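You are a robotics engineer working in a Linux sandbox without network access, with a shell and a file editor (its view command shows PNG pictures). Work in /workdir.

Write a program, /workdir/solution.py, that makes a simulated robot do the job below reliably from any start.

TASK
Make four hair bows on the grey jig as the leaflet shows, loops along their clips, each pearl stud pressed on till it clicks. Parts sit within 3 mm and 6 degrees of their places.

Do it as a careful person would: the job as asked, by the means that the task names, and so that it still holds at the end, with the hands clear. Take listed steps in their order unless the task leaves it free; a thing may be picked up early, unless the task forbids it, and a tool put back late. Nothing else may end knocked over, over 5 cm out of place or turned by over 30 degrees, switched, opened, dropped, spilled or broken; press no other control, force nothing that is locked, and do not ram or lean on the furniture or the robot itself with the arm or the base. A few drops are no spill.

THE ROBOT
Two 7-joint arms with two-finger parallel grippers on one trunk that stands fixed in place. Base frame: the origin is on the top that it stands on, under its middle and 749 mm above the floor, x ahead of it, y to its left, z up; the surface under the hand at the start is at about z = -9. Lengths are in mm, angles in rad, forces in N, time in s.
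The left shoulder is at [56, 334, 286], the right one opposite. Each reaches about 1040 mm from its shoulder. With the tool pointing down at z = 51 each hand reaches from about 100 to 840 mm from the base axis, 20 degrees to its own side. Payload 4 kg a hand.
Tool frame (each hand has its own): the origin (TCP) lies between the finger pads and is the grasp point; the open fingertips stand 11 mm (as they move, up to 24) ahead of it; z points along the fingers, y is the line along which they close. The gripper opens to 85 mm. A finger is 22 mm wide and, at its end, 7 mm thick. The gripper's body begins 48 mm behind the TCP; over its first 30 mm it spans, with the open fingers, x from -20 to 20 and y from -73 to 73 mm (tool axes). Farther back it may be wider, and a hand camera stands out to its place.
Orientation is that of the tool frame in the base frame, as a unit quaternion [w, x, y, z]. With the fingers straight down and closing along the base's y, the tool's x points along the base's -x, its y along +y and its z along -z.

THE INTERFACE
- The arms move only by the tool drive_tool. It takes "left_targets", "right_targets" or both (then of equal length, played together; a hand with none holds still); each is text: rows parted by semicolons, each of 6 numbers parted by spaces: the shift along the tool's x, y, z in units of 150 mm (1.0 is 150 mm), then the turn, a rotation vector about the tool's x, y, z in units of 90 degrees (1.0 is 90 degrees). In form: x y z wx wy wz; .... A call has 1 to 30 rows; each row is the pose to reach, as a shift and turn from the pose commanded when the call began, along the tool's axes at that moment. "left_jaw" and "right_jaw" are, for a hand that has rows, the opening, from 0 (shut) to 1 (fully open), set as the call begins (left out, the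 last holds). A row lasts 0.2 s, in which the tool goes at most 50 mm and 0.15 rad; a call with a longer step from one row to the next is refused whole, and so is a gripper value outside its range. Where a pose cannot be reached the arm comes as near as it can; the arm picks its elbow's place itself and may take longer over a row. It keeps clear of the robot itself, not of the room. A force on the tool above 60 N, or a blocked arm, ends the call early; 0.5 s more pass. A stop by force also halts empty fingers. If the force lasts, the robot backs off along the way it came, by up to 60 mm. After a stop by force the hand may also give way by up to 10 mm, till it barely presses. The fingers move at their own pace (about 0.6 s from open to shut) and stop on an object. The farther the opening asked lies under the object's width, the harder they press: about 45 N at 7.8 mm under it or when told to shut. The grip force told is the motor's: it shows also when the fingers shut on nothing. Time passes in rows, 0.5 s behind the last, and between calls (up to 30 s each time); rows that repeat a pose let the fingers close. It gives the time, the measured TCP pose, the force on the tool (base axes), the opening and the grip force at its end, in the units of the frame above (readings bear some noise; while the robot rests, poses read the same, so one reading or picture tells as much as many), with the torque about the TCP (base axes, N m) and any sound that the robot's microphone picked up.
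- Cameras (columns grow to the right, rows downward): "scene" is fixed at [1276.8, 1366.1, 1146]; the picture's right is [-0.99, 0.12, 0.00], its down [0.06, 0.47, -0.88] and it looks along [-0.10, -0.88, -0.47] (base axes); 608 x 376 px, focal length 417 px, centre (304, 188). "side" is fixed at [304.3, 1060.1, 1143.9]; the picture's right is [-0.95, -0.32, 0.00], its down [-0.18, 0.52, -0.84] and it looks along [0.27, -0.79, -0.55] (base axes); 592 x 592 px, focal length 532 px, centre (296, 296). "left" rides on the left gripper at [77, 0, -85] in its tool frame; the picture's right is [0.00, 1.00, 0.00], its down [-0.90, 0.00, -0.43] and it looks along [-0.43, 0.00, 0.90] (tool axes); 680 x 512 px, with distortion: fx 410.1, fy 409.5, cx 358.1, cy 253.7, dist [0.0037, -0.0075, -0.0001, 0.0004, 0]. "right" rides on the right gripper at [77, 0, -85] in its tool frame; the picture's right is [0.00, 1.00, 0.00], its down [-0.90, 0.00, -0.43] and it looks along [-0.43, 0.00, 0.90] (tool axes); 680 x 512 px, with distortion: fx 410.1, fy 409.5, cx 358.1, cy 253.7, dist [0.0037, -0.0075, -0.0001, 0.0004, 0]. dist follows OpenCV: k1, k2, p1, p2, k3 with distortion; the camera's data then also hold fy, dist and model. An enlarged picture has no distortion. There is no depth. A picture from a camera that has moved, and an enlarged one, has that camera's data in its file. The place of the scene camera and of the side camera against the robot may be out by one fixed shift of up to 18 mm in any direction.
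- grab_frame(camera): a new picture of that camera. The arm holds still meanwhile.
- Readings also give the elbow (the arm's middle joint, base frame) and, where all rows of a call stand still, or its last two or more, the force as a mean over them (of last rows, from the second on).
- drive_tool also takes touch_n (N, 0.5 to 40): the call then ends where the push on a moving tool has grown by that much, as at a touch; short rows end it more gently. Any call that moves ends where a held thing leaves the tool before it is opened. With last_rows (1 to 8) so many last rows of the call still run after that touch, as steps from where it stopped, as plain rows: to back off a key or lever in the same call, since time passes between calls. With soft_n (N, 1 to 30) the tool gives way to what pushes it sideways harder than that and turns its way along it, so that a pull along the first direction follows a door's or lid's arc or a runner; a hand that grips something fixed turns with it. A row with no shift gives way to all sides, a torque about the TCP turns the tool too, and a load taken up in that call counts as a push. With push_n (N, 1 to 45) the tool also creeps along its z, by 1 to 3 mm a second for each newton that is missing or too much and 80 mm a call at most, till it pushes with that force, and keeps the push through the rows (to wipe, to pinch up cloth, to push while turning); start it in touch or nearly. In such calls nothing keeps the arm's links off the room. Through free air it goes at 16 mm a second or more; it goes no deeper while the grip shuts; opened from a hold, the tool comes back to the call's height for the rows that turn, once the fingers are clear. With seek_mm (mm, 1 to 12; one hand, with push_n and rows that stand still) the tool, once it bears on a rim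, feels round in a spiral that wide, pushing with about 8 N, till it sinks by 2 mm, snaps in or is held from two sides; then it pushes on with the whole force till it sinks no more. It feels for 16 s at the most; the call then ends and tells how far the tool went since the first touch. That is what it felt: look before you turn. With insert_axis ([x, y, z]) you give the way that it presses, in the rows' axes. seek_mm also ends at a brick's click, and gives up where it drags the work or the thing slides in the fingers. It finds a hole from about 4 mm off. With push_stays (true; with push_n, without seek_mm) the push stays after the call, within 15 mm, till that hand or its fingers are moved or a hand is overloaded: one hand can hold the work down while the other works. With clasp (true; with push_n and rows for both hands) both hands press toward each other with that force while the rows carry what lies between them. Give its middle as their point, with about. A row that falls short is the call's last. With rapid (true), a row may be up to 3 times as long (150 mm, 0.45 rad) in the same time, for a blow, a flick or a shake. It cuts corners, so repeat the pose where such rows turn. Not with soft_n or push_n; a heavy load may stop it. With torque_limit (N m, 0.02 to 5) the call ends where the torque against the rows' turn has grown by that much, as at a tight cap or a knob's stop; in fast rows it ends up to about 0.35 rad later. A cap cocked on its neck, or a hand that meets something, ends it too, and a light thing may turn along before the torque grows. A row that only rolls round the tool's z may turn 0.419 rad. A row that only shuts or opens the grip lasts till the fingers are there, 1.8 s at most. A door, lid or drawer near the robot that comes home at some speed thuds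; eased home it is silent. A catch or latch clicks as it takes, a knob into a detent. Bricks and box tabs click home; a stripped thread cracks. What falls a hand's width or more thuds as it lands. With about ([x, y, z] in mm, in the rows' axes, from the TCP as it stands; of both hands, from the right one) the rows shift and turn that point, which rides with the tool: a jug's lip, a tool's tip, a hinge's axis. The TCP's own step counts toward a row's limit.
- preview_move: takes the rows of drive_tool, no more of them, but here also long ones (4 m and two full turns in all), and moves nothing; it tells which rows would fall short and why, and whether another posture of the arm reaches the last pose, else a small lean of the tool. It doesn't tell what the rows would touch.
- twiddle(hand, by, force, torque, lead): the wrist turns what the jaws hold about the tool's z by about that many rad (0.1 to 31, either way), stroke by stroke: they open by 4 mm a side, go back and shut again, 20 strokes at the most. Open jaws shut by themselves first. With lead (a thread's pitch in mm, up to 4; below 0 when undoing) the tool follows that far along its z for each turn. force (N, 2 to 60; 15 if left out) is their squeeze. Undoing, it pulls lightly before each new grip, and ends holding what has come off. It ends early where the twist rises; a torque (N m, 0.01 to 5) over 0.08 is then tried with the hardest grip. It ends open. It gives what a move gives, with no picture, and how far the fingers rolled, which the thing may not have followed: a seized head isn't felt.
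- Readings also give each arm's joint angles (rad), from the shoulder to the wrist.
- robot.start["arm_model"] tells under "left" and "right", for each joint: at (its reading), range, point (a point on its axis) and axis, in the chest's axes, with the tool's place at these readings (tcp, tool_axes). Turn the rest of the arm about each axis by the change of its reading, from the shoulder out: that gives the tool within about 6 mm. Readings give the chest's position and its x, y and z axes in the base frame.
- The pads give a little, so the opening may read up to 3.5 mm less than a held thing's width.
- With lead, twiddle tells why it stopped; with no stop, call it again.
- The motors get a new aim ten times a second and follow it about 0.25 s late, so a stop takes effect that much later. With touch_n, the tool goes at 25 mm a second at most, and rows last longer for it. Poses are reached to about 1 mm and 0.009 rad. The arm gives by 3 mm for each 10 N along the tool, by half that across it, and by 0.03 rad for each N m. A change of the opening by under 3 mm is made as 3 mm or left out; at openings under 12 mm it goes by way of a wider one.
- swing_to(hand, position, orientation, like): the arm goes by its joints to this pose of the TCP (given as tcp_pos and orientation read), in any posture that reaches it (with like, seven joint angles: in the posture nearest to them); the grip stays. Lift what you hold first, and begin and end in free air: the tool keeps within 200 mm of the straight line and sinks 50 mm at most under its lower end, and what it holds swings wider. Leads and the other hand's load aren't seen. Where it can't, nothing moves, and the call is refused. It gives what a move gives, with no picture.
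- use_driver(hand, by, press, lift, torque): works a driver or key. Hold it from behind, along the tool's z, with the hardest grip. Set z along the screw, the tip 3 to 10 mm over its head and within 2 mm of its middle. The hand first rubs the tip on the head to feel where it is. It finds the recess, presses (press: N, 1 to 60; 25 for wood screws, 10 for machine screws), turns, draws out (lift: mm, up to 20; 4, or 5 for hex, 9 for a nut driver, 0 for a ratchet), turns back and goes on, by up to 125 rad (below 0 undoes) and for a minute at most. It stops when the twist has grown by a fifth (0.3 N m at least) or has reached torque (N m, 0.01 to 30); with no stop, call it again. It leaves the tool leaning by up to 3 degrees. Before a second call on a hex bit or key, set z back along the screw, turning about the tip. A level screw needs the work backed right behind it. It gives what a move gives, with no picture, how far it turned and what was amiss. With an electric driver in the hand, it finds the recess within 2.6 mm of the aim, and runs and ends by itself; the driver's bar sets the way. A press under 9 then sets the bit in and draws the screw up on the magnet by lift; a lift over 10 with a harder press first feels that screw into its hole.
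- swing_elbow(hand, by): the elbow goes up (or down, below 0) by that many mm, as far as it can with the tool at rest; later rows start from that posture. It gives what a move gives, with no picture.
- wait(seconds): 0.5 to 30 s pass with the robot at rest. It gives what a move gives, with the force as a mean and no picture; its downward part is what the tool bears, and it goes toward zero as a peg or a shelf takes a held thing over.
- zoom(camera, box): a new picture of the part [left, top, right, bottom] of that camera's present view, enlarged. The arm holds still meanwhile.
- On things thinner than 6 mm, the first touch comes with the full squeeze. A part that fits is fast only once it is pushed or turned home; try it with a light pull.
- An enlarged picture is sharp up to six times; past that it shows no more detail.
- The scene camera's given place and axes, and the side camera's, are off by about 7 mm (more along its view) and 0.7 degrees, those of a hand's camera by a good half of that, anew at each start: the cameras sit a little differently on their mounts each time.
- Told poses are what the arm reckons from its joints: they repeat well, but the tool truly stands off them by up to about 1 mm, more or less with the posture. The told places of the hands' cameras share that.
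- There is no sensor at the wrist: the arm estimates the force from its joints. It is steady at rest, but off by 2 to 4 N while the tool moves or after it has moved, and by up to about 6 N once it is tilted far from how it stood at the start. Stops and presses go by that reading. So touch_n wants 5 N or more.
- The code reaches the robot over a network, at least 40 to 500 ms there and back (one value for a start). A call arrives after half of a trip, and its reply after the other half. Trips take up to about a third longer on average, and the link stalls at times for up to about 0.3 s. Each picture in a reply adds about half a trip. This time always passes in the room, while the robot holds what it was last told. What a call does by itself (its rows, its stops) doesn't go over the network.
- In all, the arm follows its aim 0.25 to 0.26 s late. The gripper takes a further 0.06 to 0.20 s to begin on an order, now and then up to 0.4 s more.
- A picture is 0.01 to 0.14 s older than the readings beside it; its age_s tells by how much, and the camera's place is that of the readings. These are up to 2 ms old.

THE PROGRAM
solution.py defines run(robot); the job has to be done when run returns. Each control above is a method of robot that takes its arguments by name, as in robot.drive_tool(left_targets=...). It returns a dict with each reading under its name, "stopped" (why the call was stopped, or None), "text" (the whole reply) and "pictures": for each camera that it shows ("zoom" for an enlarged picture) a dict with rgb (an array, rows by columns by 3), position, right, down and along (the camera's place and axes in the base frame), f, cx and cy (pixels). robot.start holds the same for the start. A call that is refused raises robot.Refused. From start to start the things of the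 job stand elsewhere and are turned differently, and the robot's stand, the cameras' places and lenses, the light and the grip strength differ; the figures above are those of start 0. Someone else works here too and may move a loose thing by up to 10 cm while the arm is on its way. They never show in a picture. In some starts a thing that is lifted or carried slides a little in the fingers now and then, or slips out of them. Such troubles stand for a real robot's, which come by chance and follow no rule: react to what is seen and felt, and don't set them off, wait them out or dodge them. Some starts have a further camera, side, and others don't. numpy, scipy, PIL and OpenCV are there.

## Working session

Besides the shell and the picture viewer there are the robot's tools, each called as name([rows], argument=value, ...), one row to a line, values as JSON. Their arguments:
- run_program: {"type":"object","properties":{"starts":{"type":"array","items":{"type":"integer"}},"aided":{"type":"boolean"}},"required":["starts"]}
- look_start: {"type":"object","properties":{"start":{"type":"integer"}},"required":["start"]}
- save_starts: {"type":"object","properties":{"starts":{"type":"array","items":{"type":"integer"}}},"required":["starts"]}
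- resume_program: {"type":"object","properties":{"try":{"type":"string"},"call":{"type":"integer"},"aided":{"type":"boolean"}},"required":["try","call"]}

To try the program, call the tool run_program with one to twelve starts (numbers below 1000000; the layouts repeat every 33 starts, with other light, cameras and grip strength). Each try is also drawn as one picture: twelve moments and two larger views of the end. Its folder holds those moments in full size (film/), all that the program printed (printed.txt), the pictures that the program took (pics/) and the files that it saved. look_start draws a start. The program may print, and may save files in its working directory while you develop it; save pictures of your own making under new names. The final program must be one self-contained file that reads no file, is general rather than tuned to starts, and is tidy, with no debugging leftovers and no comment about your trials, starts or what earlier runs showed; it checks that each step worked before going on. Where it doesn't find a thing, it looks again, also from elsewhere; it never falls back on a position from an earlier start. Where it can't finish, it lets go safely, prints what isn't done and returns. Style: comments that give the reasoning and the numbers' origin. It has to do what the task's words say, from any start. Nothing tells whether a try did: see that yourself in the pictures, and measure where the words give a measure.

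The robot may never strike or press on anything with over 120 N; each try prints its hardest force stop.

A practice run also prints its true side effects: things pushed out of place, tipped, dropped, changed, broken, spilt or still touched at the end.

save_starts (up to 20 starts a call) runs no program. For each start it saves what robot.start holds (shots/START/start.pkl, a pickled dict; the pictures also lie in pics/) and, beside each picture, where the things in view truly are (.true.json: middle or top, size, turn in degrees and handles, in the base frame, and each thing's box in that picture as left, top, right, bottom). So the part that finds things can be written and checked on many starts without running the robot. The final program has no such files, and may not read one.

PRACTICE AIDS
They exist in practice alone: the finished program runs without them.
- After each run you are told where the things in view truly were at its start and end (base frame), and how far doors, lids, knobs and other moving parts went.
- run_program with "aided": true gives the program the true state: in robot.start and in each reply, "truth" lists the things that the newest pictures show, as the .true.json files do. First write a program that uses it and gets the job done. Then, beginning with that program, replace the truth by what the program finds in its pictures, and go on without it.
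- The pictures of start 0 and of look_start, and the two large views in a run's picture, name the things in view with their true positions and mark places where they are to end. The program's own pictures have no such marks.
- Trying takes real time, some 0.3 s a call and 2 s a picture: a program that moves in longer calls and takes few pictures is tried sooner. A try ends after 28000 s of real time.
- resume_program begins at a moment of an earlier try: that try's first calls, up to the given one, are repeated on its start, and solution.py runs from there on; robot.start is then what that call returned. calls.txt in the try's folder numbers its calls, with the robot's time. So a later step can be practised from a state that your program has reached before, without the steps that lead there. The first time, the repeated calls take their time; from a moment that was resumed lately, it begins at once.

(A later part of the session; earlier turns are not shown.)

```bash
cd /workdir && cat src/f_pilot.py src/g_scout.py
```

```text
# ----------------------------------------------------------------------------
# Moving among the things
# ----------------------------------------------------------------------------

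FLYING_HEIGHT = 78.0   # over the table: 12 mm more than a finished bow on the jig
SIGHT = unit(np.array([0, -0.2, 1]))   # above the picture's middle, where no finger is in the way


class Pilot:
    """Takes the hand from place to place, clear of all things that are known."""

    def __init__(self, arm):
        self.arm = arm
        self.things = []
        self.table = -9.0   # as the task tells it, till the jig is measured
        self.load = None    # the part in the fingers, with its pose in the tool's frame

    def obstacles(self, but=()):
        return np.concatenate([np.empty((0, 3))] + [apply(thing.pose, thing.kind.shape.surface)
                                                    for thing in self.things if thing not in but])

    def boxes(self, margin):
        boxes = hand_boxes(max(self.arm.opening, self.arm.jaw), margin)
        if self.load:
            load = apply(self.load.pose, self.load.kind.shape.corners)
            boxes = np.r_[boxes, [[load.min(axis=0) - (margin, margin, 0), load.max(axis=0) + (margin, margin, 0)]]]
        return boxes

    def lowest(self, tool):
        points = [box_corners(box) for box in hand_boxes(self.arm.opening, 0)]
        if self.load:
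            points.append(apply(self.load.pose, self.load.kind.shape.corners))
        return apply(tool, np.concatenate(points))[:, 2].min()

    def lifted(self, tool, height=FLYING_HEIGHT):
        return moved(tool, UP * max(0, self.table + height - self.lowest(tool)))

    def allows(self, tool, boxes, obstacles, ease):
        """Whether the joints stay ease from their limits, and arm and hand touch nothing."""
        angles, joints = self.arm.posture(tool)
        if (angles < self.arm.limits[:, 0] + ease).any() or (angles > self.arm.limits[:, 1] - ease).any():
            return False
        links = np.linspace(joints[:-1], joints[1:], 12).reshape(-1, 3)
        tall = obstacles[obstacles[:, 2] > links[:, 2].min() - 65]
        if (length(tall[:, None] - links) < 65).any():   # the links are about 46 mm in radius
            return False
        local = apply(inverse(tool), obstacles)
        local = local[((local > boxes[:, 0].min(axis=0)) & (local < boxes[:, 1].max(axis=0))).all(axis=1)]
        return not ((local[:, None] > boxes[:, 0]) & (local[:, None] < boxes[:, 1])).all(axis=2).any()

    def flights(self, goal):
        """Ways to the goal at flying height: the straight one, then curved ones and high ones."""
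        start = self.arm.aim
        (heading, lean), (last_heading, last_lean) = heading_and_lean(start), heading_and_lean(goal)
        shift, short = origin(goal) - origin(start), wrap(last_heading - heading)
        aside = towards(bearing(shift) + 90 * DEG)
        for bulge in [k * aside for k in (0, 70, -70, 150, -150)] + [k * UP for k in (120, 280)]:
            for turn in (short, short - np.copysign(2 * np.pi, short)):
                # A row may go 50 mm and 0.15 rad.
                count = int(max((length(shift) + np.pi * length(bulge)) / 40,
                                (abs(turn) + length(last_lean - lean)) / 0.13)) + 1
                yield [self.lifted(tool_pose(origin(start) + f * shift + np.sin(np.pi * f) * bulge,
                                             heading + f * turn, lean + f * (last_lean - lean)))
                       for f in np.arange(1, count + 1) / count]

    def fly(self, goal, margin=3):
        """Rises and goes to the goal, or over it at flying height. False if there is no way."""
        arm, goal = self.arm, self.lifted(goal)
        obstacles = self.obstacles()
        if not self.allows(goal, self.boxes(margin), obstacles, 0.15):
            return False
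        self.rise()
        roomy = self.allows(arm.aim, self.boxes(margin), obstacles, 0)   # it may start in a tight spot
        boxes = self.boxes(margin if roomy else 0)
        for flight in self.flights(goal):
            if not all(self.allows(tool, boxes, obstacles, 0.05) for tool in flight):
                continue
            # Rows that turn the hand let the elbow stray from where the plans have it.
            if abs(arm.joints[2]) > 0.5 or not arm.can_follow(flight):
                if abs(arm.joints[2]) > 0.15:
                    with contextlib.suppress(arm.robot.Refused):
                        arm.swing(self.lifted(arm.pose, FLYING_HEIGHT + 15))
                if not arm.can_follow(flight):
                    continue
            self.drive(flight)
            return True
        return False

    def glide(self, goal):
        """A straight move through free air."""
        if not np.allclose(goal, self.arm.aim, atol=0.002):
            self.drive(line_to(goal, self.arm.aim, 25))

    def rise(self):
        """Goes straight up to flying height."""
        if self.lowest(self.arm.aim) < self.table + FLYING_HEIGHT - 2:
            self.glide(self.lifted(self.arm.aim))

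    def drive(self, poses):
        """The last row comes twice, so that the arm is at rest for a picture."""
        stopped = self.arm.follow(poses + poses[-1:])
        if stopped or length(origin(poses[-1]) - origin(self.arm.pose)) > 12:
            raise Trouble(stopped or "the arm fell short")

    def gazing(self, point, direction, turn=0.0):
        """How the hand is turned to see the point along a direction.

        With no turn the camera faces the shoulder, which has the last joint mid range.
        """
        heading = bearing(self.arm.shoulder - point) + turn
        sight = (tool_pose(point, heading) @ self.arm.mount)[:3, :3] @ SIGHT
        return tool_pose(point, heading, turn_between(sight, unit(direction)))

    def look(self, point, tool, distance, radius, aside=0.0):
        """A picture of the point, with the hand turned as nearly like tool as it can be."""
        heading, lean = heading_and_lean(tool)
        outward = towards(bearing(point - self.arm.shoulder) - 90 * DEG)
        spot = apply(self.arm.mount, SIGHT * distance) - (0, aside, 0)
        changes = itertools.product((0, 25, -25, 50, -50, 90, -90, 180), (0, 7, 14, 21, 28, 36, -7, -14, -21))
        for turn, more in sorted(changes, key=lambda change: abs(change[0]) + 3 * abs(change[1])):
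            tool = tool_pose(point, heading + turn * DEG, lean + more * DEG * outward) @ frame(-spot)
            if self.fly(tool):
                return self.arm.picture(point, radius)
        raise Trouble(f"the camera can't be brought to look at {point.round()}")


# ----------------------------------------------------------------------------
# Finding the things
# ----------------------------------------------------------------------------

WHOLE = 1000.0   # a radius that takes in the camera's whole view


def turns_of(kind, pose, step):
    """The pose turned about the vertical, so finely that no edge moves by more than step."""
    period = kind.period if tilt_of(pose) < 0.5 else 2 * np.pi
    count = int(period * kind.shape.radius / step) + 1
    return [moved(pose, turn=UP * period * k / count) for k in range(count)]


def likes_of(kind, pose):
    """The poses in which an upright part looks the same."""
    return [pose @ frame(turn=turn * UP) for turn in np.arange(0, 6.28, kind.period or 30 * DEG)]


def rests_of(kind, point):
    """The poses in which a part can lie on a flat top at the point."""
    poses = [frame(turn=(angle, 0, 0)) for angle in kind.tumbles]
    return [frame(point)] + [moved(pose, point - UP * apply(pose, kind.shape.corners)[:, 2].min())
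                             for pose in poses]


def pair_colours(these, those):
    """Tells by their numbers which of these colours matches which of those.

    The best whole pairing is taken, but for a pair that is plainly not the nearest.
    """
    def hues(colours):
        red, green, blue = np.transpose(colours) / (np.sum(colours, axis=1) + 1.0)
        chroma = np.c_[(red - green) * 0.866, (red + green) / 2 - blue]
        return chroma / (length(chroma)[:, None] + 0.1)   # gloss pales a colour but keeps its hue
    costs = length(hues(these)[:, None] - hues(those)) ** 2   # red and pink, the closest, make about 0.1
    print("DBG colours", np.sort(costs, axis=1)[:, :2].round(3).tolist())
    return {i: j for i, j in zip(*linear_sum_assignment(costs)) if costs[i, j] < costs[i].min() + 0.05}


class Scout:
    """Finds the things with the hand camera and keeps the pilot's list of them."""

    def __init__(self, pilot):
        self.pilot, self.arm = pilot, pilot.arm
        self.jig = self.leaflet = None

    def known(self, kind):
        return [thing for thing in self.pilot.things if thing.kind is kind]

    def loose(self, kind):
        return [part for part in self.known(kind) if not part.mounted]

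    def forget(self, thing):
        if thing in self.pilot.things:
            self.pilot.things.remove(thing)

    def cover(self, point, but=None):
        """The solids of the parts near a point."""
        return [solid for thing in self.pilot.things for solid in thing.solids
                if thing.kind in STEPS and thing is not but and length(thing.middle - point) < 130]

    def spot_large(self, kind, view, point, reach, least, height_spread=0.1):
        """The jig, the leaflet or a board within reach of the point, if the view shows one."""
        step = kind.shape.radius / 30
        found = view.search(kind.shape, turns_of(kind, frame(point), 1.3 * step), reach, step)
        guesses = [guess for score, guess in itertools.islice(found, 5) if score > 0.45]
        spread = (20, 20, height_spread, 0.001, 0.001, 0.1)
        score, pose = best_fit(kind.shape, guesses, [view], spread, step)
        if score > 0.25:   # it may have caught on the wrong side of a rim, 5 mm wide
            guesses = [pose] + [pose @ frame(shift) for shift in ring(5, 0, 8)]
            score, pose = best_fit(kind.shape, guesses, [view], spread, 2)
        print("DBG spot", kind.name, round(score, 2), score and origin(pose))
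        return Thing(kind, pose) if score > least else None

    def find_jig(self):
        """Looks down in front of the robot, from higher than the leaflet stands."""
        for x, y in ((450, -30), (450, -230), (400, 170), (620, -100), (280, -30)):
            point = np.array([x, y, self.pilot.table + JIG_HEIGHT])
            view = self.pilot.look(point, self.pilot.gazing(point, -UP), 490, WHOLE)
            self.jig = self.spot_large(JIG, view, point, 250, 0.5, height_spread=12)
            if self.jig:
                self.pilot.things.append(self.jig)
                return
        raise Trouble("the jig is nowhere in sight")

    def find_leaflet(self):
        """Looks round from above the jig, first towards the shoulder."""
        middle = origin(self.jig.pose) - JIG_HEIGHT * UP
        for turn in (0, 30, -30, 70, -70, 120, -120, 180):
            point = middle + 200 * towards(bearing(self.arm.shoulder - middle) + turn * DEG)
            tool = self.pilot.gazing(point, point - middle - 430 * UP, np.clip(turn, -120, 120) * DEG)
            view = self.pilot.look(point + 100 * UP, tool, 520, WHOLE)
            self.leaflet = self.spot_large(LEAFLET, view, point, 220, 0.6, height_spread=12)
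            if self.leaflet:
                self.pilot.things.append(self.leaflet)
                return view
        raise Trouble("the leaflet is nowhere in sight")

    def calibrate(self):
        """Six views of the jig, from three sides at two slants, fix the camera's errors."""
        middle = origin(self.jig.pose)
        views = []
        for turn, slant, distance in ((80, 15, 320), (80, -12, 270), (0, -18, 270),
                                      (0, 28, 270), (-80, -12, 270), (-80, 15, 320)):
            tool = tool_pose(middle, bearing(self.arm.shoulder - middle) + turn * DEG)
            views.append(self.pilot.look(middle, tool @ frame(turn=(0, slant * DEG, 0)), distance, 125))
        calibrate(self.jig, views, self.arm.correction)
        scores = [agreement(JIG.shape, self.jig.pose, [view]) for view in views]
        print("DBG cal", np.round(scores, 2), origin(self.jig.pose), origin(self.arm.correction))
        if np.median(scores) < 0.45:
            raise Trouble("the pictures of the jig don't agree with each other")
        self.pilot.table = origin(self.jig.pose)[2] - JIG_HEIGHT
        return views

    def read_leaflet(self, first_view, jig_views):
        """The colours that the leaflet shows for each nest of the jig, by the kind of loop."""
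        leaflet = self.leaflet
        point = np.r_[origin(leaflet.pose)[:2], self.pilot.table]
        leaflet.pose = (self.spot_large(LEAFLET, first_view, point, 40, 0.5, height_spread=3) or leaflet).pose
        middle, normal = origin(leaflet.pose @ DRAWING), (leaflet.pose @ SHEET)[:3, 2]
        for turn in (0, 40, -40):
            view = self.pilot.look(middle, self.pilot.gazing(middle, -normal - UP, turn * DEG), 320, 85)
            pose = fit(LEAFLET.shape, leaflet.pose, [view], (5, 5, 5, 0.005, 0.005, 0.02), 5)
            print("DBG read", agreement(LEAFLET.shape, pose, [view]), origin(pose) - origin(leaflet.pose))
            if agreement(LEAFLET.shape, pose, [view], piece=1) > 0.5:
                break
        else:
            raise Trouble("the leaflet's view from above can't be made out")

        def drawn(places):
            return view.colour(apply(pose @ DRAWING, np.concatenate([ring(2, 0, 8) + p for p in places])))

        dots = [np.median([seen.colour(apply(self.jig.pose, ring(3, 0, 8) + dot)) for seen in jig_views
                           if seen.shows(apply(self.jig.pose, ring(6, 0, 8) + dot)).all()], axis=0) for dot in DOTS]
        pairs = pair_colours(dots, [drawn([dot]) for dot in DOTS])
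        if len(pairs) < 4:
            raise Trouble("the dots on the jig aren't those of the leaflet")
        nests = NESTS[list(pairs.values())]
        # A small loop's wings end 28 mm from the post, and a large one's show beyond them.
        return {kind: [drawn([nest + (out, 0, 0), nest - (out, 0, 0)]) for nest in nests]
                for kind, out in ((LARGE, 34), (SMALL, 19))}

    def stations(self):
        """Spots 200 mm apart, all over the bench beside and in front of the leaflet."""
        middle = origin(self.jig.pose) - BOARD_FLOOR * UP
        spots = []
        for i, j in itertools.product(range(-4, 5), repeat=2):
            spot = middle + self.leaflet.pose[:3, :3] @ (200 * i + 100 * j, 173 * j, 0)
            along, behind, _ = apply(inverse(self.leaflet.pose), spot)
            if (length(spot - middle) < 650 and length((spot - self.arm.shoulder)[:2]) < 900
                    and spot[0] > 50 and behind < (120 if abs(along) > 180 else 0)):
                spots.append(spot)
        return spots

    def overlook(self, spot):
        """Walls may stand near the bench's ends, so the hand keeps towards the jig."""
        slant = 0.45 * (spot - origin(self.jig.pose)) - 440 * UP
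        view = self.pilot.look(spot, self.pilot.gazing(spot, slant), 440, 165)
        view.cover += self.leaflet.solids
        return view

    def survey(self, enough, near):
        """Looks the bench over, beginning near a point, till enough() says so."""
        spots = self.stations()
        while spots and not enough():
            centres = np.array([thing.middle for thing in self.known(BOARD) + [self.jig]])
            costs = [length(spot - near) + 3 * length(centres - spot).min() for spot in spots]
            near = spots.pop(np.argmin(costs))
            self.scan(near)

    def scan(self, spot):
        """Brings the list up to date with what lies round a spot."""
        try:
            view = self.overlook(spot)
        except Trouble as trouble:
            print("Skipping a look:", trouble)
            return
        if len(self.known(BOARD)) < 2:
            self.spot_board(self.arm.picture(spot, WHOLE), spot)
        for thing in list(self.pilot.things):
            if thing.kind in STEPS and not thing.mounted and self.is_gone(thing, view):
                print("DBG gone", thing.kind.name, thing.middle)
                self.forget(thing)
            else:
                view.explain(thing)
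        finds = [find for kind in (LARGE, SMALL, STUD, CLIP) for find in self.spot_parts(kind, view, spot)]
        if finds:
            self.confirm(finds)

    def spot_board(self, view, spot):
        for thing in self.pilot.things:
            view.explain(thing)
        board = self.spot_large(BOARD, view, np.r_[spot[:2], self.pilot.table], 170, 0.5)
        if board and all(length(board.middle - other.middle) > 200 for other in self.known(BOARD)):
            if view.shows(apply(board.pose, oblong(125, 125, 0))).sum() >= 3:
                self.pilot.things.append(board)

    def is_gone(self, part, view):
        shape = part.kind.shape
        if not view.shows(apply(part.pose, shape.corners)).all():
            return False
        pose = fit(shape, part.pose, [view], (2, 2, 1, 0.01, 0.01, 0.02), 1.5)
        return agreement(shape, pose, [view]) < 0.25

    def spot_parts(self, kind, view, spot):
        """Yields each new part that the view seems to show, with an enlarged picture of it."""
        shape, spread = kind.shape, (5, 5, 5, 0.02, 0.02, 0.1)
        poses = [pose for rest in rests_of(kind, spot - 3 * UP) for pose in turns_of(kind, rest, 2.5)]
        for score, guess in itertools.islice(view.search(shape, poses, 220, 2), 8):
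            if score < 0.42:
                break
            part = Thing(kind, fit(shape, guess, [view], spread, 2))
            if agreement(shape, part.pose, [view]) < 0.33:
                continue
            close = self.arm.picture(part.middle, shape.radius + 8)
            part.pose = fit(shape, part.pose, [close], spread, 1.5)
            print("DBG cand", kind.name, part.middle.round(), round(tilt_of(part.pose) / DEG), np.round([score, agreement(shape, part.pose, [view]), agreement(shape, part.pose, [close]), agreement(shape, part.pose, [close], piece=0)], 2))
            if agreement(shape, part.pose, [close]) > 0.4:
                view.explain(part)
                yield part, close

    def confirm(self, finds):
        """A second view tells true parts, and their heights, from marks on the floor or a wall."""
        if not any(self.pilot.fly(self.arm.aim @ frame((0, aside, 0))) for aside in (70, -70)):
            return
        rated = []
        for part, first in finds:
            shape = part.kind.shape
            views = [first, self.arm.picture(part.middle, shape.radius + 12)]
            _, part.pose = locate(part, views, range(-6, 43, 6))   # it may have fallen on a bow
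            if part.kind in (LARGE, SMALL):
                wings = oblong(0.6 * shape.radius, 4, 10)
                part.colour = first.colour(apply(part.pose, np.concatenate([wings + p for p in ring(2, 0, 8)])))
            rated.append((min(agreement(shape, part.pose, [view], piece=0) for view in views), part))
            print("DBG conf", part.kind.name, part.middle.round(), np.round([origin(part.pose)[2] - self.pilot.table, rated[-1][0]], 2), T(part))
        for score, part in sorted(rated, key=lambda entry: -entry[0]):
            others = [thing for thing in self.pilot.things if thing.kind in STEPS]
            bottom = apply(part.pose, part.kind.shape.corners)[:, 2].min() - self.pilot.table
            if score > 0.48 and bottom > -5 and not any(self.clash(part, other) for other in others):
                self.pilot.things.append(part)
                print("DBG new", part.kind.name, part.middle.round())

    @staticmethod
    def clash(part, other):
        """Whether two parts can't both be there. Only on a post do they come very near."""
        return length(part.middle - other.middle) < 13 and (part.kind is other.kind or not other.mounted)

    def measure(self, part, tool):
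        """Fits the part to two close views, taken with the hand turned like tool."""
        shape, views = part.kind.shape, []
        for aside in (35, -35):
            views.append(self.pilot.look(part.middle, tool, 190, shape.radius + 12, aside))
            views[-1].cover += self.cover(part.middle, but=part)
        score, pose = locate(part, views, range(-9, 10, 3))
        print("DBG measure", part.kind.name, origin(pose), np.round([origin(pose)[2] - self.pilot.table, tilt_of(pose) / DEG, score], 2), T(Thing(part.kind, pose)))
        # The views tell its height to a millimetre or so. What it lies flat on tells it better.
        flat = best_fit(shape, self.rests_near(part.kind, pose), views, (2, 2, 0.01, 1e-4, 1e-4, 0.05), 1, piece=0)
        if flat[0] > max(score - 0.15, 0.45):
            score, pose = flat
            print("DBG flat", round(score, 2), T(Thing(part.kind, pose)))
        if score > 0.45:
            part.pose = pose
        return score > 0.45

    def rests_near(self, kind, pose):
        """Yields the pose laid flat on the bench, a board or the jig, if it is nearly so."""
        for level in (0, BOARD_FLOOR, JIG_HEIGHT):
            for rest in rests_of(kind, (self.pilot.table + level) * UP):
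                axis = 0 if tilt_of(rest) < 0.5 else 2
                rest = moved(rest, turn=UP * (bearing(pose[:, axis]) - bearing(rest[:, axis])))
                shift = apply(pose, kind.shape.middle) - apply(rest, kind.shape.middle)
                if abs(shift[2]) < 3 and np.allclose(abs(pose[2, :3]), abs(rest[2, :3]), atol=0.1):
                    yield moved(rest, shift * (1, 1, 0))
```

```bash
cd /workdir && cat src/h_plan.py; cat devhook.py
```

```text
# ----------------------------------------------------------------------------
# Planning grips
# ----------------------------------------------------------------------------

def grips_of(part, drop):
    """Yields (tool, hold) that pinch the part's round middle; hold is small near the pads' edges.

    The hand may lean about the line along which it closes, which does not disturb the part.
    That gives it reach, and lets it stand up a part that lies on its side. With drop, the
    fingertips may reach that much farther down the part, which then can't be set right down.
    """
    kind, up = part.kind, part.pose[2, :3]
    floor, pinch = kind.grip
    ground = (kind.shape.corners @ up).min() + 1.8
    if kind in (LARGE, SMALL):   # the pads only just fit into the waist between the wings
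        headings, pitches, offsets = np.radians([0, 180]), range(-12, 13, 6), (0,)
    else:
        headings = np.radians(range(0, 360, 15)) + (bearing(up) if up[2] < 0.98 else 0)
        pitches, offsets = range(-102, 103, 6), (0, 3.5, -3.5, 7, -7)
    depths = np.arange(15, 1.9, -0.25)   # of the fingertips beyond the pinch
    for heading, pitch in itertools.product(headings, pitches):
        tool = tool_pose(pinch * UP, heading) @ frame(turn=(0, pitch * DEG, 0))
        # The tips have to clear what the part lies on now, and what it will sit on.
        x, y, z = (np.array([UP, up]) @ tool[:3, :3]).T
        room = (pinch - floor + drop, pinch * up[2] - ground) - PAD * abs(x) - 18 * abs(y)
        for offset in offsets if z[1] < -0.45 else ():
            for depth in depths[(room + offset * x + depths[:, None] * z >= 0).all(axis=1)][:1]:
                grip = tool @ frame((offset, 0, depth - fingertip(kind.width)))
                yield part.pose @ grip, depth * (PAD - abs(offset))


@dataclass
class Goal:
    """Where a part is to go: any of the poses, on top of the parts below."""
    poses: list
    below: list = ()
    drop: float = 0.0   # how far the poses are above where it will come to rest


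class Planner:
    """Chooses how a part is gripped, so that the arm can both take it and put it down."""

    def __init__(self, pilot):
        self.pilot, self.arm = pilot, pilot.arm
        self.failed = []   # (tool, opening) with which the hand didn't get a part

    def strain(self, tool):
        """Small for an upright hand with its last joint mid range."""
        twist = wrap(bearing(tool[:, 1]) - bearing(self.arm.shoulder - origin(tool)) - 90 * DEG)
        return 1 + tool[2, 2] + 0.003 * twist ** 2

    def is_open_to(self, tool, boxes, obstacles, ease):
        """Whether the hand can come straight down to the pose from flying height."""
        rise = origin(self.pilot.lifted(tool, FLYING_HEIGHT + 18)) - origin(tool)
        return (self.pilot.lowest(tool) > self.pilot.table - 3
                and all(self.pilot.allows(moved(tool, f * rise), boxes, obstacles, ease) for f in (0, 1, 0.3)))

    def obstacles_round(self, kind, pose, but):
        """Leaves out what a part with this pose lies on, which its grips reckon with."""
        obstacles = self.pilot.obstacles(but)
        return obstacles[obstacles[:, 2] > apply(pose, kind.shape.corners)[:, 2].min() + 2.5] + UP

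    def setting(self, part, held, goal):
        """The best pose of the tool that brings the part, so held, to the goal; or None."""
        boxes = hand_boxes(part.kind.width + 10, 2)
        obstacles = self.obstacles_round(part.kind, goal.poses[0], [part, *goal.below])
        tools = sorted((pose @ inverse(held) for pose in goal.poses), key=self.strain)
        return next((tool for tool in tools if self.is_open_to(tool, boxes, obstacles, 0.3)), None)

    def grasps(self, part, goal):
        """Yields (tool, opening) that suit both the part and the goal; roomy, upright, firm ones first."""
        # Only a part that is threaded on the post may be gripped round it.
        round_it = [other for other in goal.below if length((other.middle - part.middle)[:2]) < 3]
        obstacles = self.obstacles_round(part.kind, part.pose, [part, *round_it])
        carry, options = goal.poses[0] @ inverse(part.pose), []
        for tool, hold in grips_of(part, goal.drop):
            upright = -(carry @ tool)[2, 2]
            cost = self.strain(tool) + 1 - upright + 0.5 / hold
            # To less than 12 mm the fingers would go by way of a wider opening.
            for extra, gap, margin in ((0, 5, 3), (0.1, 3, 1), (0.5, 2, 0)) if upright > 0.45 else ():
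                opening = max(part.kind.width + 2 * gap, 12.5)
                failures = sum(wide == opening and length(difference(tool, other) * (1, 1, 1, 30, 30, 30)) < 12
                               for other, wide in self.failed)
                options.append((cost + extra + 0.3 * failures, tool, opening, margin))
        for _, tool, opening, margin in sorted(options, key=lambda option: option[0]):
            if (self.is_open_to(tool, hand_boxes(opening, margin), obstacles, 0.22)
                    and self.setting(part, inverse(tool) @ part.pose, goal) is not None):
                yield tool, opening

    def free_spots(self, part):
        """The six roomiest spots on the jig, on the boards and on the bench between them."""
        tops = [thing for thing in self.pilot.things if thing.kind in (JIG, BOARD)]
        grid = np.array(list(itertools.product(range(-480, 481, 40), range(-480, 481, 40), [0])))
        outline = faces_of(np.concatenate([apply(top.pose, top.kind.shape.corners)[:, :2] for top in tops]))
        spots = []
        for top in tops:
            if top.kind is JIG:
                bench = origin(top.pose) - JIG_HEIGHT * UP + grid
                spots += [origin(top.pose), *bench[(bench[:, :2] @ outline.T[:2] + outline.T[2] < -30).all(axis=1)]]
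            else:
                spots += [*apply(top.pose, grid[abs(grid).max(axis=1) <= 80] + BOARD_FLOOR * UP)]
        obstacles = self.pilot.obstacles([part])
        room = np.array([length((obstacles[obstacles[:, 2] > spot[2] + 2] - spot)[:, :2]).min() for spot in spots])
        return [spots[k] for k in np.argsort(-room)[:6] if room[k] > part.kind.shape.radius + 4]

    def stopover(self, part, goal):
        """A free spot from which the part can be taken to the goal, for one that can't as it lies."""
        kind = part.kind
        for spot in self.free_spots(part):
            upright, *lying = rests_of(kind, spot)
            # The pads are longer than a stud: stood up from its side, it is let go a little early.
            rests = [(upright, drop) for drop in ((0, 5, 9) if kind is STUD else (0,))]
            for rest, drop in rests + [(rest, 0) for rest in lying]:
                for turn in range(0, 360, 45) if kind.period or rest is not upright else (0,):
                    pose = moved(rest, turn=turn * DEG * UP)
                    pose = moved(pose, (spot - apply(pose, kind.shape.middle)) * (1, 1, 0))
                    poses = [pose] if rest is not upright else likes_of(kind, moved(pose, drop * UP))
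                    stop = Goal(poses, drop=drop)
                    if any(self.grasps(part, stop)) and any(self.grasps(Thing(kind, pose), goal)):
                        return stop
        raise Trouble("the fingers can't get at it")


# ---- dev only ----
import pickle, sys, time, traceback
LOG=[];_run=run;_picture=Arm.picture;_note=Arm.note;_follow=Arm.follow;_swing=Arm.swing;_can=Arm.can_follow
np.set_printoptions(precision=2,suppress=True,linewidth=200)
class _Robot:
    def __init__(s,r): s._r=r;s.start=r.start;s.Refused=r.Refused;s.last=None;s.t=0;s.n=0
    def __getattr__(s,k):
        f=getattr(s._r,k)
        def g(**kw):
            s.n+=1
            try:o=f(**kw)
            except s.Refused as e: print('DBG refused',k,e);raise
            s.last=o;s.t=o.get('time',s.t)
            for l in o['text'].split('\n'):
                if l.startswith('heard') or ('stopped' in l and 'as much as was asked' not in l) or 'out of reach' in l or 'fall short' in l or 'would meet' in l: print('DBG !!',k,l[:260])
            return o
        return g
TRUTH=[]
def T(part,tool=None):
    """measured minus true"""
    c=[t for t in TRUTH if part.kind.name.split()[0] in t['name']]
    if not c: return ''
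    t=min(c,key=lambda t:length(t['centre']-part.middle));d=part.middle-t['centre']
    if length(d)>25: return 'T?'
    if tool is not None: d=d@tool[:3,:3]
    return 'T%s yaw %.1f tilt %d'%(d.round(1),wrap(bearing(part.pose[:,0])/DEG-t['yaw'],180) if part.kind.period else 0,t.get('tilt',0))
def picture(self,point,radius):
    v=_picture(self,point,radius);TRUTH[:]=self.robot.last.get('truth') or [];f=sys._getframe(1)
    while f.f_code.co_name in('look','<listcomp>','<genexpr>'): f=f.f_back
    v.n=len(LOG);o=self.robot.last
    LOG.append(dict(tag=f.f_code.co_name,pic={k:x for k,x in o['pictures']['zoom'].items() if k!='rgb'},cover=v.cover,corr=self.correction,point=np.array(point),tool=self.pose,truth=o.get('truth'),t=self.robot.t,call=self.robot.n,fits=[]))
    return v
Arm.picture=picture
_agreement=agreement
def agreement(shape,pose,views,piece=None):
    r=_agreement(shape,pose,views,piece)
    if 1:
        name=[k for k,x in globals().items() if x is shape or getattr(x,'shape',None) is shape][0]
        for v in views: LOG[v.n]['fits'].append((name,pose,r))
    return r
def swing(self,tool):
    q=self.joints;_swing(self,tool);print('DBG swing',q,self.joints,self.robot.last['stopped'] or '')
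Arm.swing=swing
class _Out:
    def __init__(s,r,out): s.f=open('log.txt','w');s.r=r;s.out=out;s.buf=''
    def write(s,x):
        s.buf+=x
        if s.buf.endswith('\n'):
            if not s.buf.startswith('DBG'):
                s.k=getattr(s,'k',0)+1
                if s.k<5 or not s.buf.startswith('The '): s.out.write(s.buf[:100].rstrip()+'\n')
            s.f.write('%6.1f #%d %s'%(s.r.t,len(LOG)-1,s.buf.replace('DBG ','')));s.buf='';s.f.flush()
    def flush(s): pass
def run(robot):
    r=_Robot(robot);out=sys.stdout;sys.stdout=_Out(r,out);t0=time.process_time()
    try:_run(r)
    except Exception: print('DBG',traceback.format_exc());raise
    finally:
        print('DBG cpu',time.process_time()-t0);sys.stdout=out;pickle.dump((robot.start.get('truth'),LOG),open('log.pkl','wb'))
```

```bash
cd /workdir && cat src/i_maker.py
```

```text
# ----------------------------------------------------------------------------
# Making the bows
# ----------------------------------------------------------------------------

TRIES = 6   # for each part of each bow


@dataclass(eq=False)
class Bow:
    number: int
    site: np.ndarray   # the middle of its nest's floor; later the point there under the post's tip
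    parts: list
    clicked: bool = False

    def goal_for(self, kind):
        return Goal(likes_of(kind, self.site @ frame(kind.seat * UP)), list(self.parts))

    def misfit(self, part):
        """The shift and turn that would take the part to its place."""
        return min((difference(pose, part.pose) for pose in self.goal_for(part.kind).poses),
                   key=lambda way: length(way[3:]))


class Maker:
    """Takes the parts to the jig one by one, and sees to it that each sits right."""

    def __init__(self, arm):
        self.arm, self.pilot = arm, Pilot(arm)
        self.scout, self.planner = Scout(self.pilot), Planner(self.pilot)
        self.bows = []
        self.colours = {}
        self.source = None   # the tool's pose where it took its load

    def prepare(self):
        scout = self.scout
        scout.find_jig()
        self.colours = scout.read_leaflet(scout.find_leaflet(), scout.calibrate())
        print("DBG leaflet", {k.name: np.array(c).tolist() for k, c in self.colours.items()})
        level = frame(origin(scout.jig.pose), bearing(scout.jig.pose[:, 0]) * UP)
        self.bows = [Bow(number, level @ frame(nest), []) for number, nest in enumerate(NESTS)]
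        scout.survey(lambda: all(len(scout.known(kind)) >= 4 for kind in STEPS), scout.jig.middle)

    def candidates(self, kind, bow):
        """The loose parts that may go on the bow: any clip or stud, but only the loop of its colour."""
        parts = self.scout.known(kind)
        if parts and kind in self.colours:
            pairs = pair_colours([part.colour for part in parts], self.colours[kind])
            parts = [parts[k] for k, number in pairs.items() if number == bow.number]
        return [part for part in parts if not part.mounted]

    def choose(self, kind, bow):
        self.scout.survey(lambda: self.candidates(kind, bow), origin(self.arm.pose))
        parts = self.candidates(kind, bow)
        if not parts:
            raise Trouble("no such part is in sight")
        return min(parts, key=lambda part: length(part.middle - origin(bow.site)) + 300 * part.tries)

    def pick(self, part, goal):
        arm, pilot, kind = self.arm, self.pilot, part.kind
        for tool, opening in itertools.islice(self.planner.grasps(part, goal), 40):
            if (pilot.fly(tool) or pilot.fly(tool, margin=0)) and arm.can_follow([tool]):
                break
        else:
            raise Trouble("the arm can't get at it")
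        print("DBG grasp", origin(tool), round(heading_and_lean(tool)[0] / DEG), heading_and_lean(tool)[1][:2] / DEG, opening, origin(inverse(tool) @ part.pose))
        self.planner.failed.append((tool, opening))
        arm.set_jaw(opening)
        top = apply(part.pose, kind.shape.corners)[:, 2].max()
        self.descend(pilot.lifted(tool, top + 6 - pilot.table))
        view = arm.picture(part.middle, kind.shape.radius + 8)
        view.cover += self.scout.cover(part.middle, but=part)
        score, pose = best_fit(kind.shape, [part.pose], [view], (2, 2, 0.1, 0.002, 0.002, 0.02), 1.5)
        print("DBG above", origin(pose) - origin(part.pose), round(score, 2))
        if score < 0.35 or length(origin(pose) - origin(part.pose)) > 2.5:
            raise Trouble("it isn't under the fingers")
        self.descend(tool)
        self.shut_on(part)
        self.planner.failed.pop()

    def descend(self, tool):
        if self.arm.feel(tool) > 2.5:
            raise Trouble("the hand touched something on its way down")

    def shut_on(self, part):
        arm, kind = self.arm, part.kind
        held = inverse(arm.pose) @ part.pose
        arm.set_jaw(max(kind.width - 6, 1))
        print("DBG shut", arm.opening, arm.robot.last["right_grasp_force"], origin(held))
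        if not self.holds(kind):
            arm.set_jaw(max(arm.opening, kind.width) + 9)
            raise Trouble("the fingers didn't close on its middle")
        # The pads have centred the part and laid its axis flat against them.
        held = moved(held, turn=turn_between(held[:3, 2], unit(held[:3, 2] * (1, 0, 1))))
        held[1, 3] = 0
        self.scout.forget(part)
        self.pilot.load, self.source = replace(part, pose=held), arm.aim

    def holds(self, kind):
        """The pads give, so the opening may read somewhat less than the width."""
        return -min(3.5, kind.width / 2) < self.arm.opening - kind.width < 3.5

    def check_load(self):
        """Measures how the part sits in the fingers now, as it may have slid."""
        arm, load = self.arm, self.pilot.load
        shape = load.kind.shape
        view = arm.picture(apply(arm.pose, load.middle), shape.radius + 12)
        guess, axes = arm.pose @ load.pose, tool_pose(UP, bearing(arm.pose[:, 1]) - 90 * DEG)[:3, :3]
        guesses = [moved(guess, -slide * UP) for slide in (0, -2, 2, 4, 7)]
        score, pose = best_fit(shape, guesses, [view], (0.1, 0.3, 2, 0.002, 0.005, 0.05), 1.5, axes)
        print("DBG load", difference(inverse(arm.pose) @ pose, load.pose) / (1, 1, 1, DEG, DEG, DEG), round(score, 2), arm.opening, T(Thing(load.kind, pose), arm.pose))
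        if score < 0.35:
            raise Trouble("it doesn't sit in the fingers as it should")
        load.pose = inverse(arm.pose) @ pose

    def locate_site(self, bow, tool):
        """Measures the nest or the post afresh, past the fingers and their load on either side."""
        arm, load, views = self.arm, self.pilot.load, []
        for aside in (36, -36):
            self.pilot.glide(tool @ frame((0, aside, 0)))
            views.append(arm.picture(origin(bow.site) + UP * (25 if bow.parts else 0), 42))
            views[-1].cover += load.kind.shape.solids_at(arm.pose @ load.pose)
        level = (3, 3, 0.01, 1e-4, 1e-4, 1e-4)   # its height is known better than these views tell it
        if bow.parts:
            top = bow.parts[-1]
            guesses = [moved(top.pose, shift) for shift in np.r_[[(0, 0, 0)], ring(1.5, 0, 4)]]
            score, pose = best_fit(top.kind.shape, guesses, views, (*level[:5], 0.1), 1.5, piece=0)
            site = moved(bow.site, (origin(pose) - origin(bow.site)) * (1, 1, 0))
            for view in views:
                view.cover += self.scout.cover(origin(site), but=bow.parts[0])
            clear, post = best_fit(POST, [site], views, level, 1)
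            print("DBG post", origin(post) - origin(site), round(clear, 2))
            site = post if clear > 0.4 else site
        else:
            for view in views:
                view.cover += self.scout.cover(origin(bow.site))
            nest = frame(NESTS[bow.number])
            score, pose = best_fit(JIG.shape, [bow.site @ inverse(nest)], views, level, 1.5)
            site = pose @ nest
        print("DBG site", bow.number, origin(site) - origin(bow.site), round(score, 2))
        if score < 0.35:
            raise Trouble("its place on the jig doesn't look as it should")
        bow.site = moved(bow.site, origin(site) - origin(bow.site))

    def carry(self, goal, aside=0):
        """Flies the load over the goal. Gives the tool's pose that would set it there."""
        load = self.pilot.load
        tool = self.planner.setting(load, load.pose, goal)
        if tool is None or not self.pilot.fly(tool @ frame((0, aside, 0))):
            raise Trouble("the arm can't bring it to its place")
        return tool

    def line_up(self, goal, tool):
        """Hovers over the goal and corrects the tool's pose for how the load sits now."""
        self.pilot.glide(self.pilot.lifted(tool))
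        self.check_load()
        tools = [pose @ inverse(self.pilot.load.pose) for pose in goal.poses]
        return min(tools, key=lambda other: length(difference(other, tool)[3:]))

    def insert(self, bow):
        """Brings the load into the nest or onto the post, by sight, and down it by touch."""
        kind = self.pilot.load.kind
        travel = (POST_HEIGHT if bow.parts else NEST_HEIGHT) - kind.seat
        for _ in range(3):
            tool = self.carry(bow.goal_for(kind), 36)
            self.locate_site(bow, self.pilot.lifted(tool))
            tool = self.line_up(bow.goal_for(kind), tool)
            # The play is 0.5 mm a side, and the post's tapered tip adds 1 mm.
            # If the part lands on a rim, it is lifted and tried about that far to each side.
            for nudge in np.r_[[(0, 0, 0)], ring(1.5 if bow.parts else 1.0, 0, 6)[[0, 3, 1, 4, 2, 5]]]:
                aim = moved(tool, apply(frame(turn=UP * (bearing(tool[:, 1]) + 90 * DEG)), nudge))
                self.pilot.glide(moved(aim, UP * (travel + 4)))
                self.arm.feel(moved(aim, -1.5 * UP))
                print("DBG down", nudge[:2], difference(self.arm.pose, aim)[:3], self.arm.force, self.arm.opening)
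                if self.arm.pose[2, 3] - aim[2, 3] < 0.55 * travel:
                    return
                self.pilot.glide(moved(aim, UP * (travel + 4)))
        raise Trouble("it doesn't go down in its place")

    def set_down(self, tool):
        self.arm.feel(moved(tool, -UP))
        self.release()

    def release(self):
        """Opens the fingers and lifts them clear. Gives the part, where it should now be."""
        arm, load = self.arm, self.pilot.load
        part = replace(load, pose=arm.pose @ load.pose)
        arm.set_jaw(load.kind.width + 10)
        self.pilot.load = None
        self.pilot.things.append(part)
        self.pilot.rise()
        return part

    def press(self, bow):
        """Presses on the pearl with the shut fingertips, harder each time, till the click is heard."""
        arm, pilot = self.arm, self.pilot
        height = STUD.seat + STUD.shape.corners[:, 2].max() + fingertip(0)
        tool = pilot.gazing(origin(bow.site) + height * UP, -UP)
        arm.set_jaw(0)
        if not pilot.fly(tool):
            raise Trouble("the hand can't come over the stud")
        arm.feel(moved(tool, -UP))
        print("DBG touch", origin(arm.pose) - origin(tool))
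        for force in (14, 22, 30, 38, 45):   # push fits take up to about 42 N
            if not self.clicked():
                arm.follow([arm.aim] * 6, push_n=force)
                print("DBG push", force, origin(arm.pose) - origin(tool), arm.force, arm.opening)
        pilot.rise()

    def clicked(self):
        return any("snap" in sound or "click" in sound for sound in self.arm.sounds)

    def sits_in(self, part, bow):
        """Looks whether the part is down in its place, and once more from the side if it seems not."""
        for turn in (0, 70):
            seen = self.scout.measure(part, self.pilot.gazing(part.middle, -UP, turn * DEG))
            off = bow.misfit(part)
            print("DBG misfit", off / (1, 1, 1, DEG, DEG, DEG), self.arm.sounds)
            if seen and length(off[:2]) < 2.5 and abs(off[2]) < 3.5 and length(off[3:5]) < 6 * DEG:
                part.pose = moved(part.pose, off[2] * UP, off[3:] * (1, 1, 0))
                return True
        return False

    def mount(self, kind, bow):
        """Fetches the part, sets it in its place and checks it there."""
        print("DBG ====", kind.name, bow.number)
        part, goal = self.choose(kind, bow), bow.goal_for(kind)
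        part.tries += 1
        tool, opening = next(self.planner.grasps(part, goal), (self.pilot.gazing(part.middle, -UP), 25))
        self.arm.set_jaw(opening)
        if not self.scout.measure(part, tool):
            self.scout.forget(part)
            raise Trouble("it isn't where it was seen")
        if not any(self.planner.grasps(part, goal)):
            stop = self.planner.stopover(part, goal)
            print("DBG stopover", origin(stop.poses[0]), stop.poses[0][:3, 2], stop.drop)
            self.pick(part, stop)
            self.set_down(self.line_up(stop, self.carry(stop)))
            return
        self.pick(part, goal)
        self.arm.sounds.clear()
        self.insert(bow)
        part = self.release()
        if not self.sits_in(part, bow):
            raise Trouble("it doesn't sit in its place")
        if kind is STUD and not self.clicked():
            self.press(bow)
            self.sits_in(part, bow)
        bow.clicked = self.clicked()
        part.mounted = True
        bow.parts.append(part)

    def recover(self):
        """Puts back what the hand still holds, and looks at how things lie where it went wrong."""
        arm, pilot = self.arm, self.pilot
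        spot = np.r_[origin(arm.pose)[:2], pilot.table + BOARD_FLOOR]
        arm.picture(spot, WHOLE)   # DBG
        if pilot.load and self.holds(pilot.load.kind):
            if not pilot.fly(self.source, margin=0):
                raise Trouble("the arm can't take the part back")
            self.set_down(self.source)
        pilot.load = None
        pilot.rise()
        arm.set_jaw(OPEN)
        self.scout.scan(spot)

    def work(self):
        self.prepare()
        for kind, _, bow in itertools.product(STEPS, range(TRIES), self.bows):
            try:
                if len(bow.parts) == STEPS.index(kind):
                    self.mount(kind, bow)
            except Trouble as trouble:
                print(f"The {kind.name} for bow {bow.number + 1}: {trouble}")
                self.recover()


def run(robot):
    left, right = Arm(robot, "left"), Arm(robot, "right")
    left.swing(tool_pose(left.shoulder + 400 * towards(60 * DEG) + 80 * UP, -120 * DEG))
    maker = Maker(right)
    maker.pilot.glide(moved(right.pose, UP * (400 - right.pose[2, 3])))
    right.swing(tool_pose(origin(right.pose), bearing(right.shoulder - origin(right.pose))))
    maker.work()
    print([(len(bow.parts), bow.clicked) for bow in maker.bows])
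```

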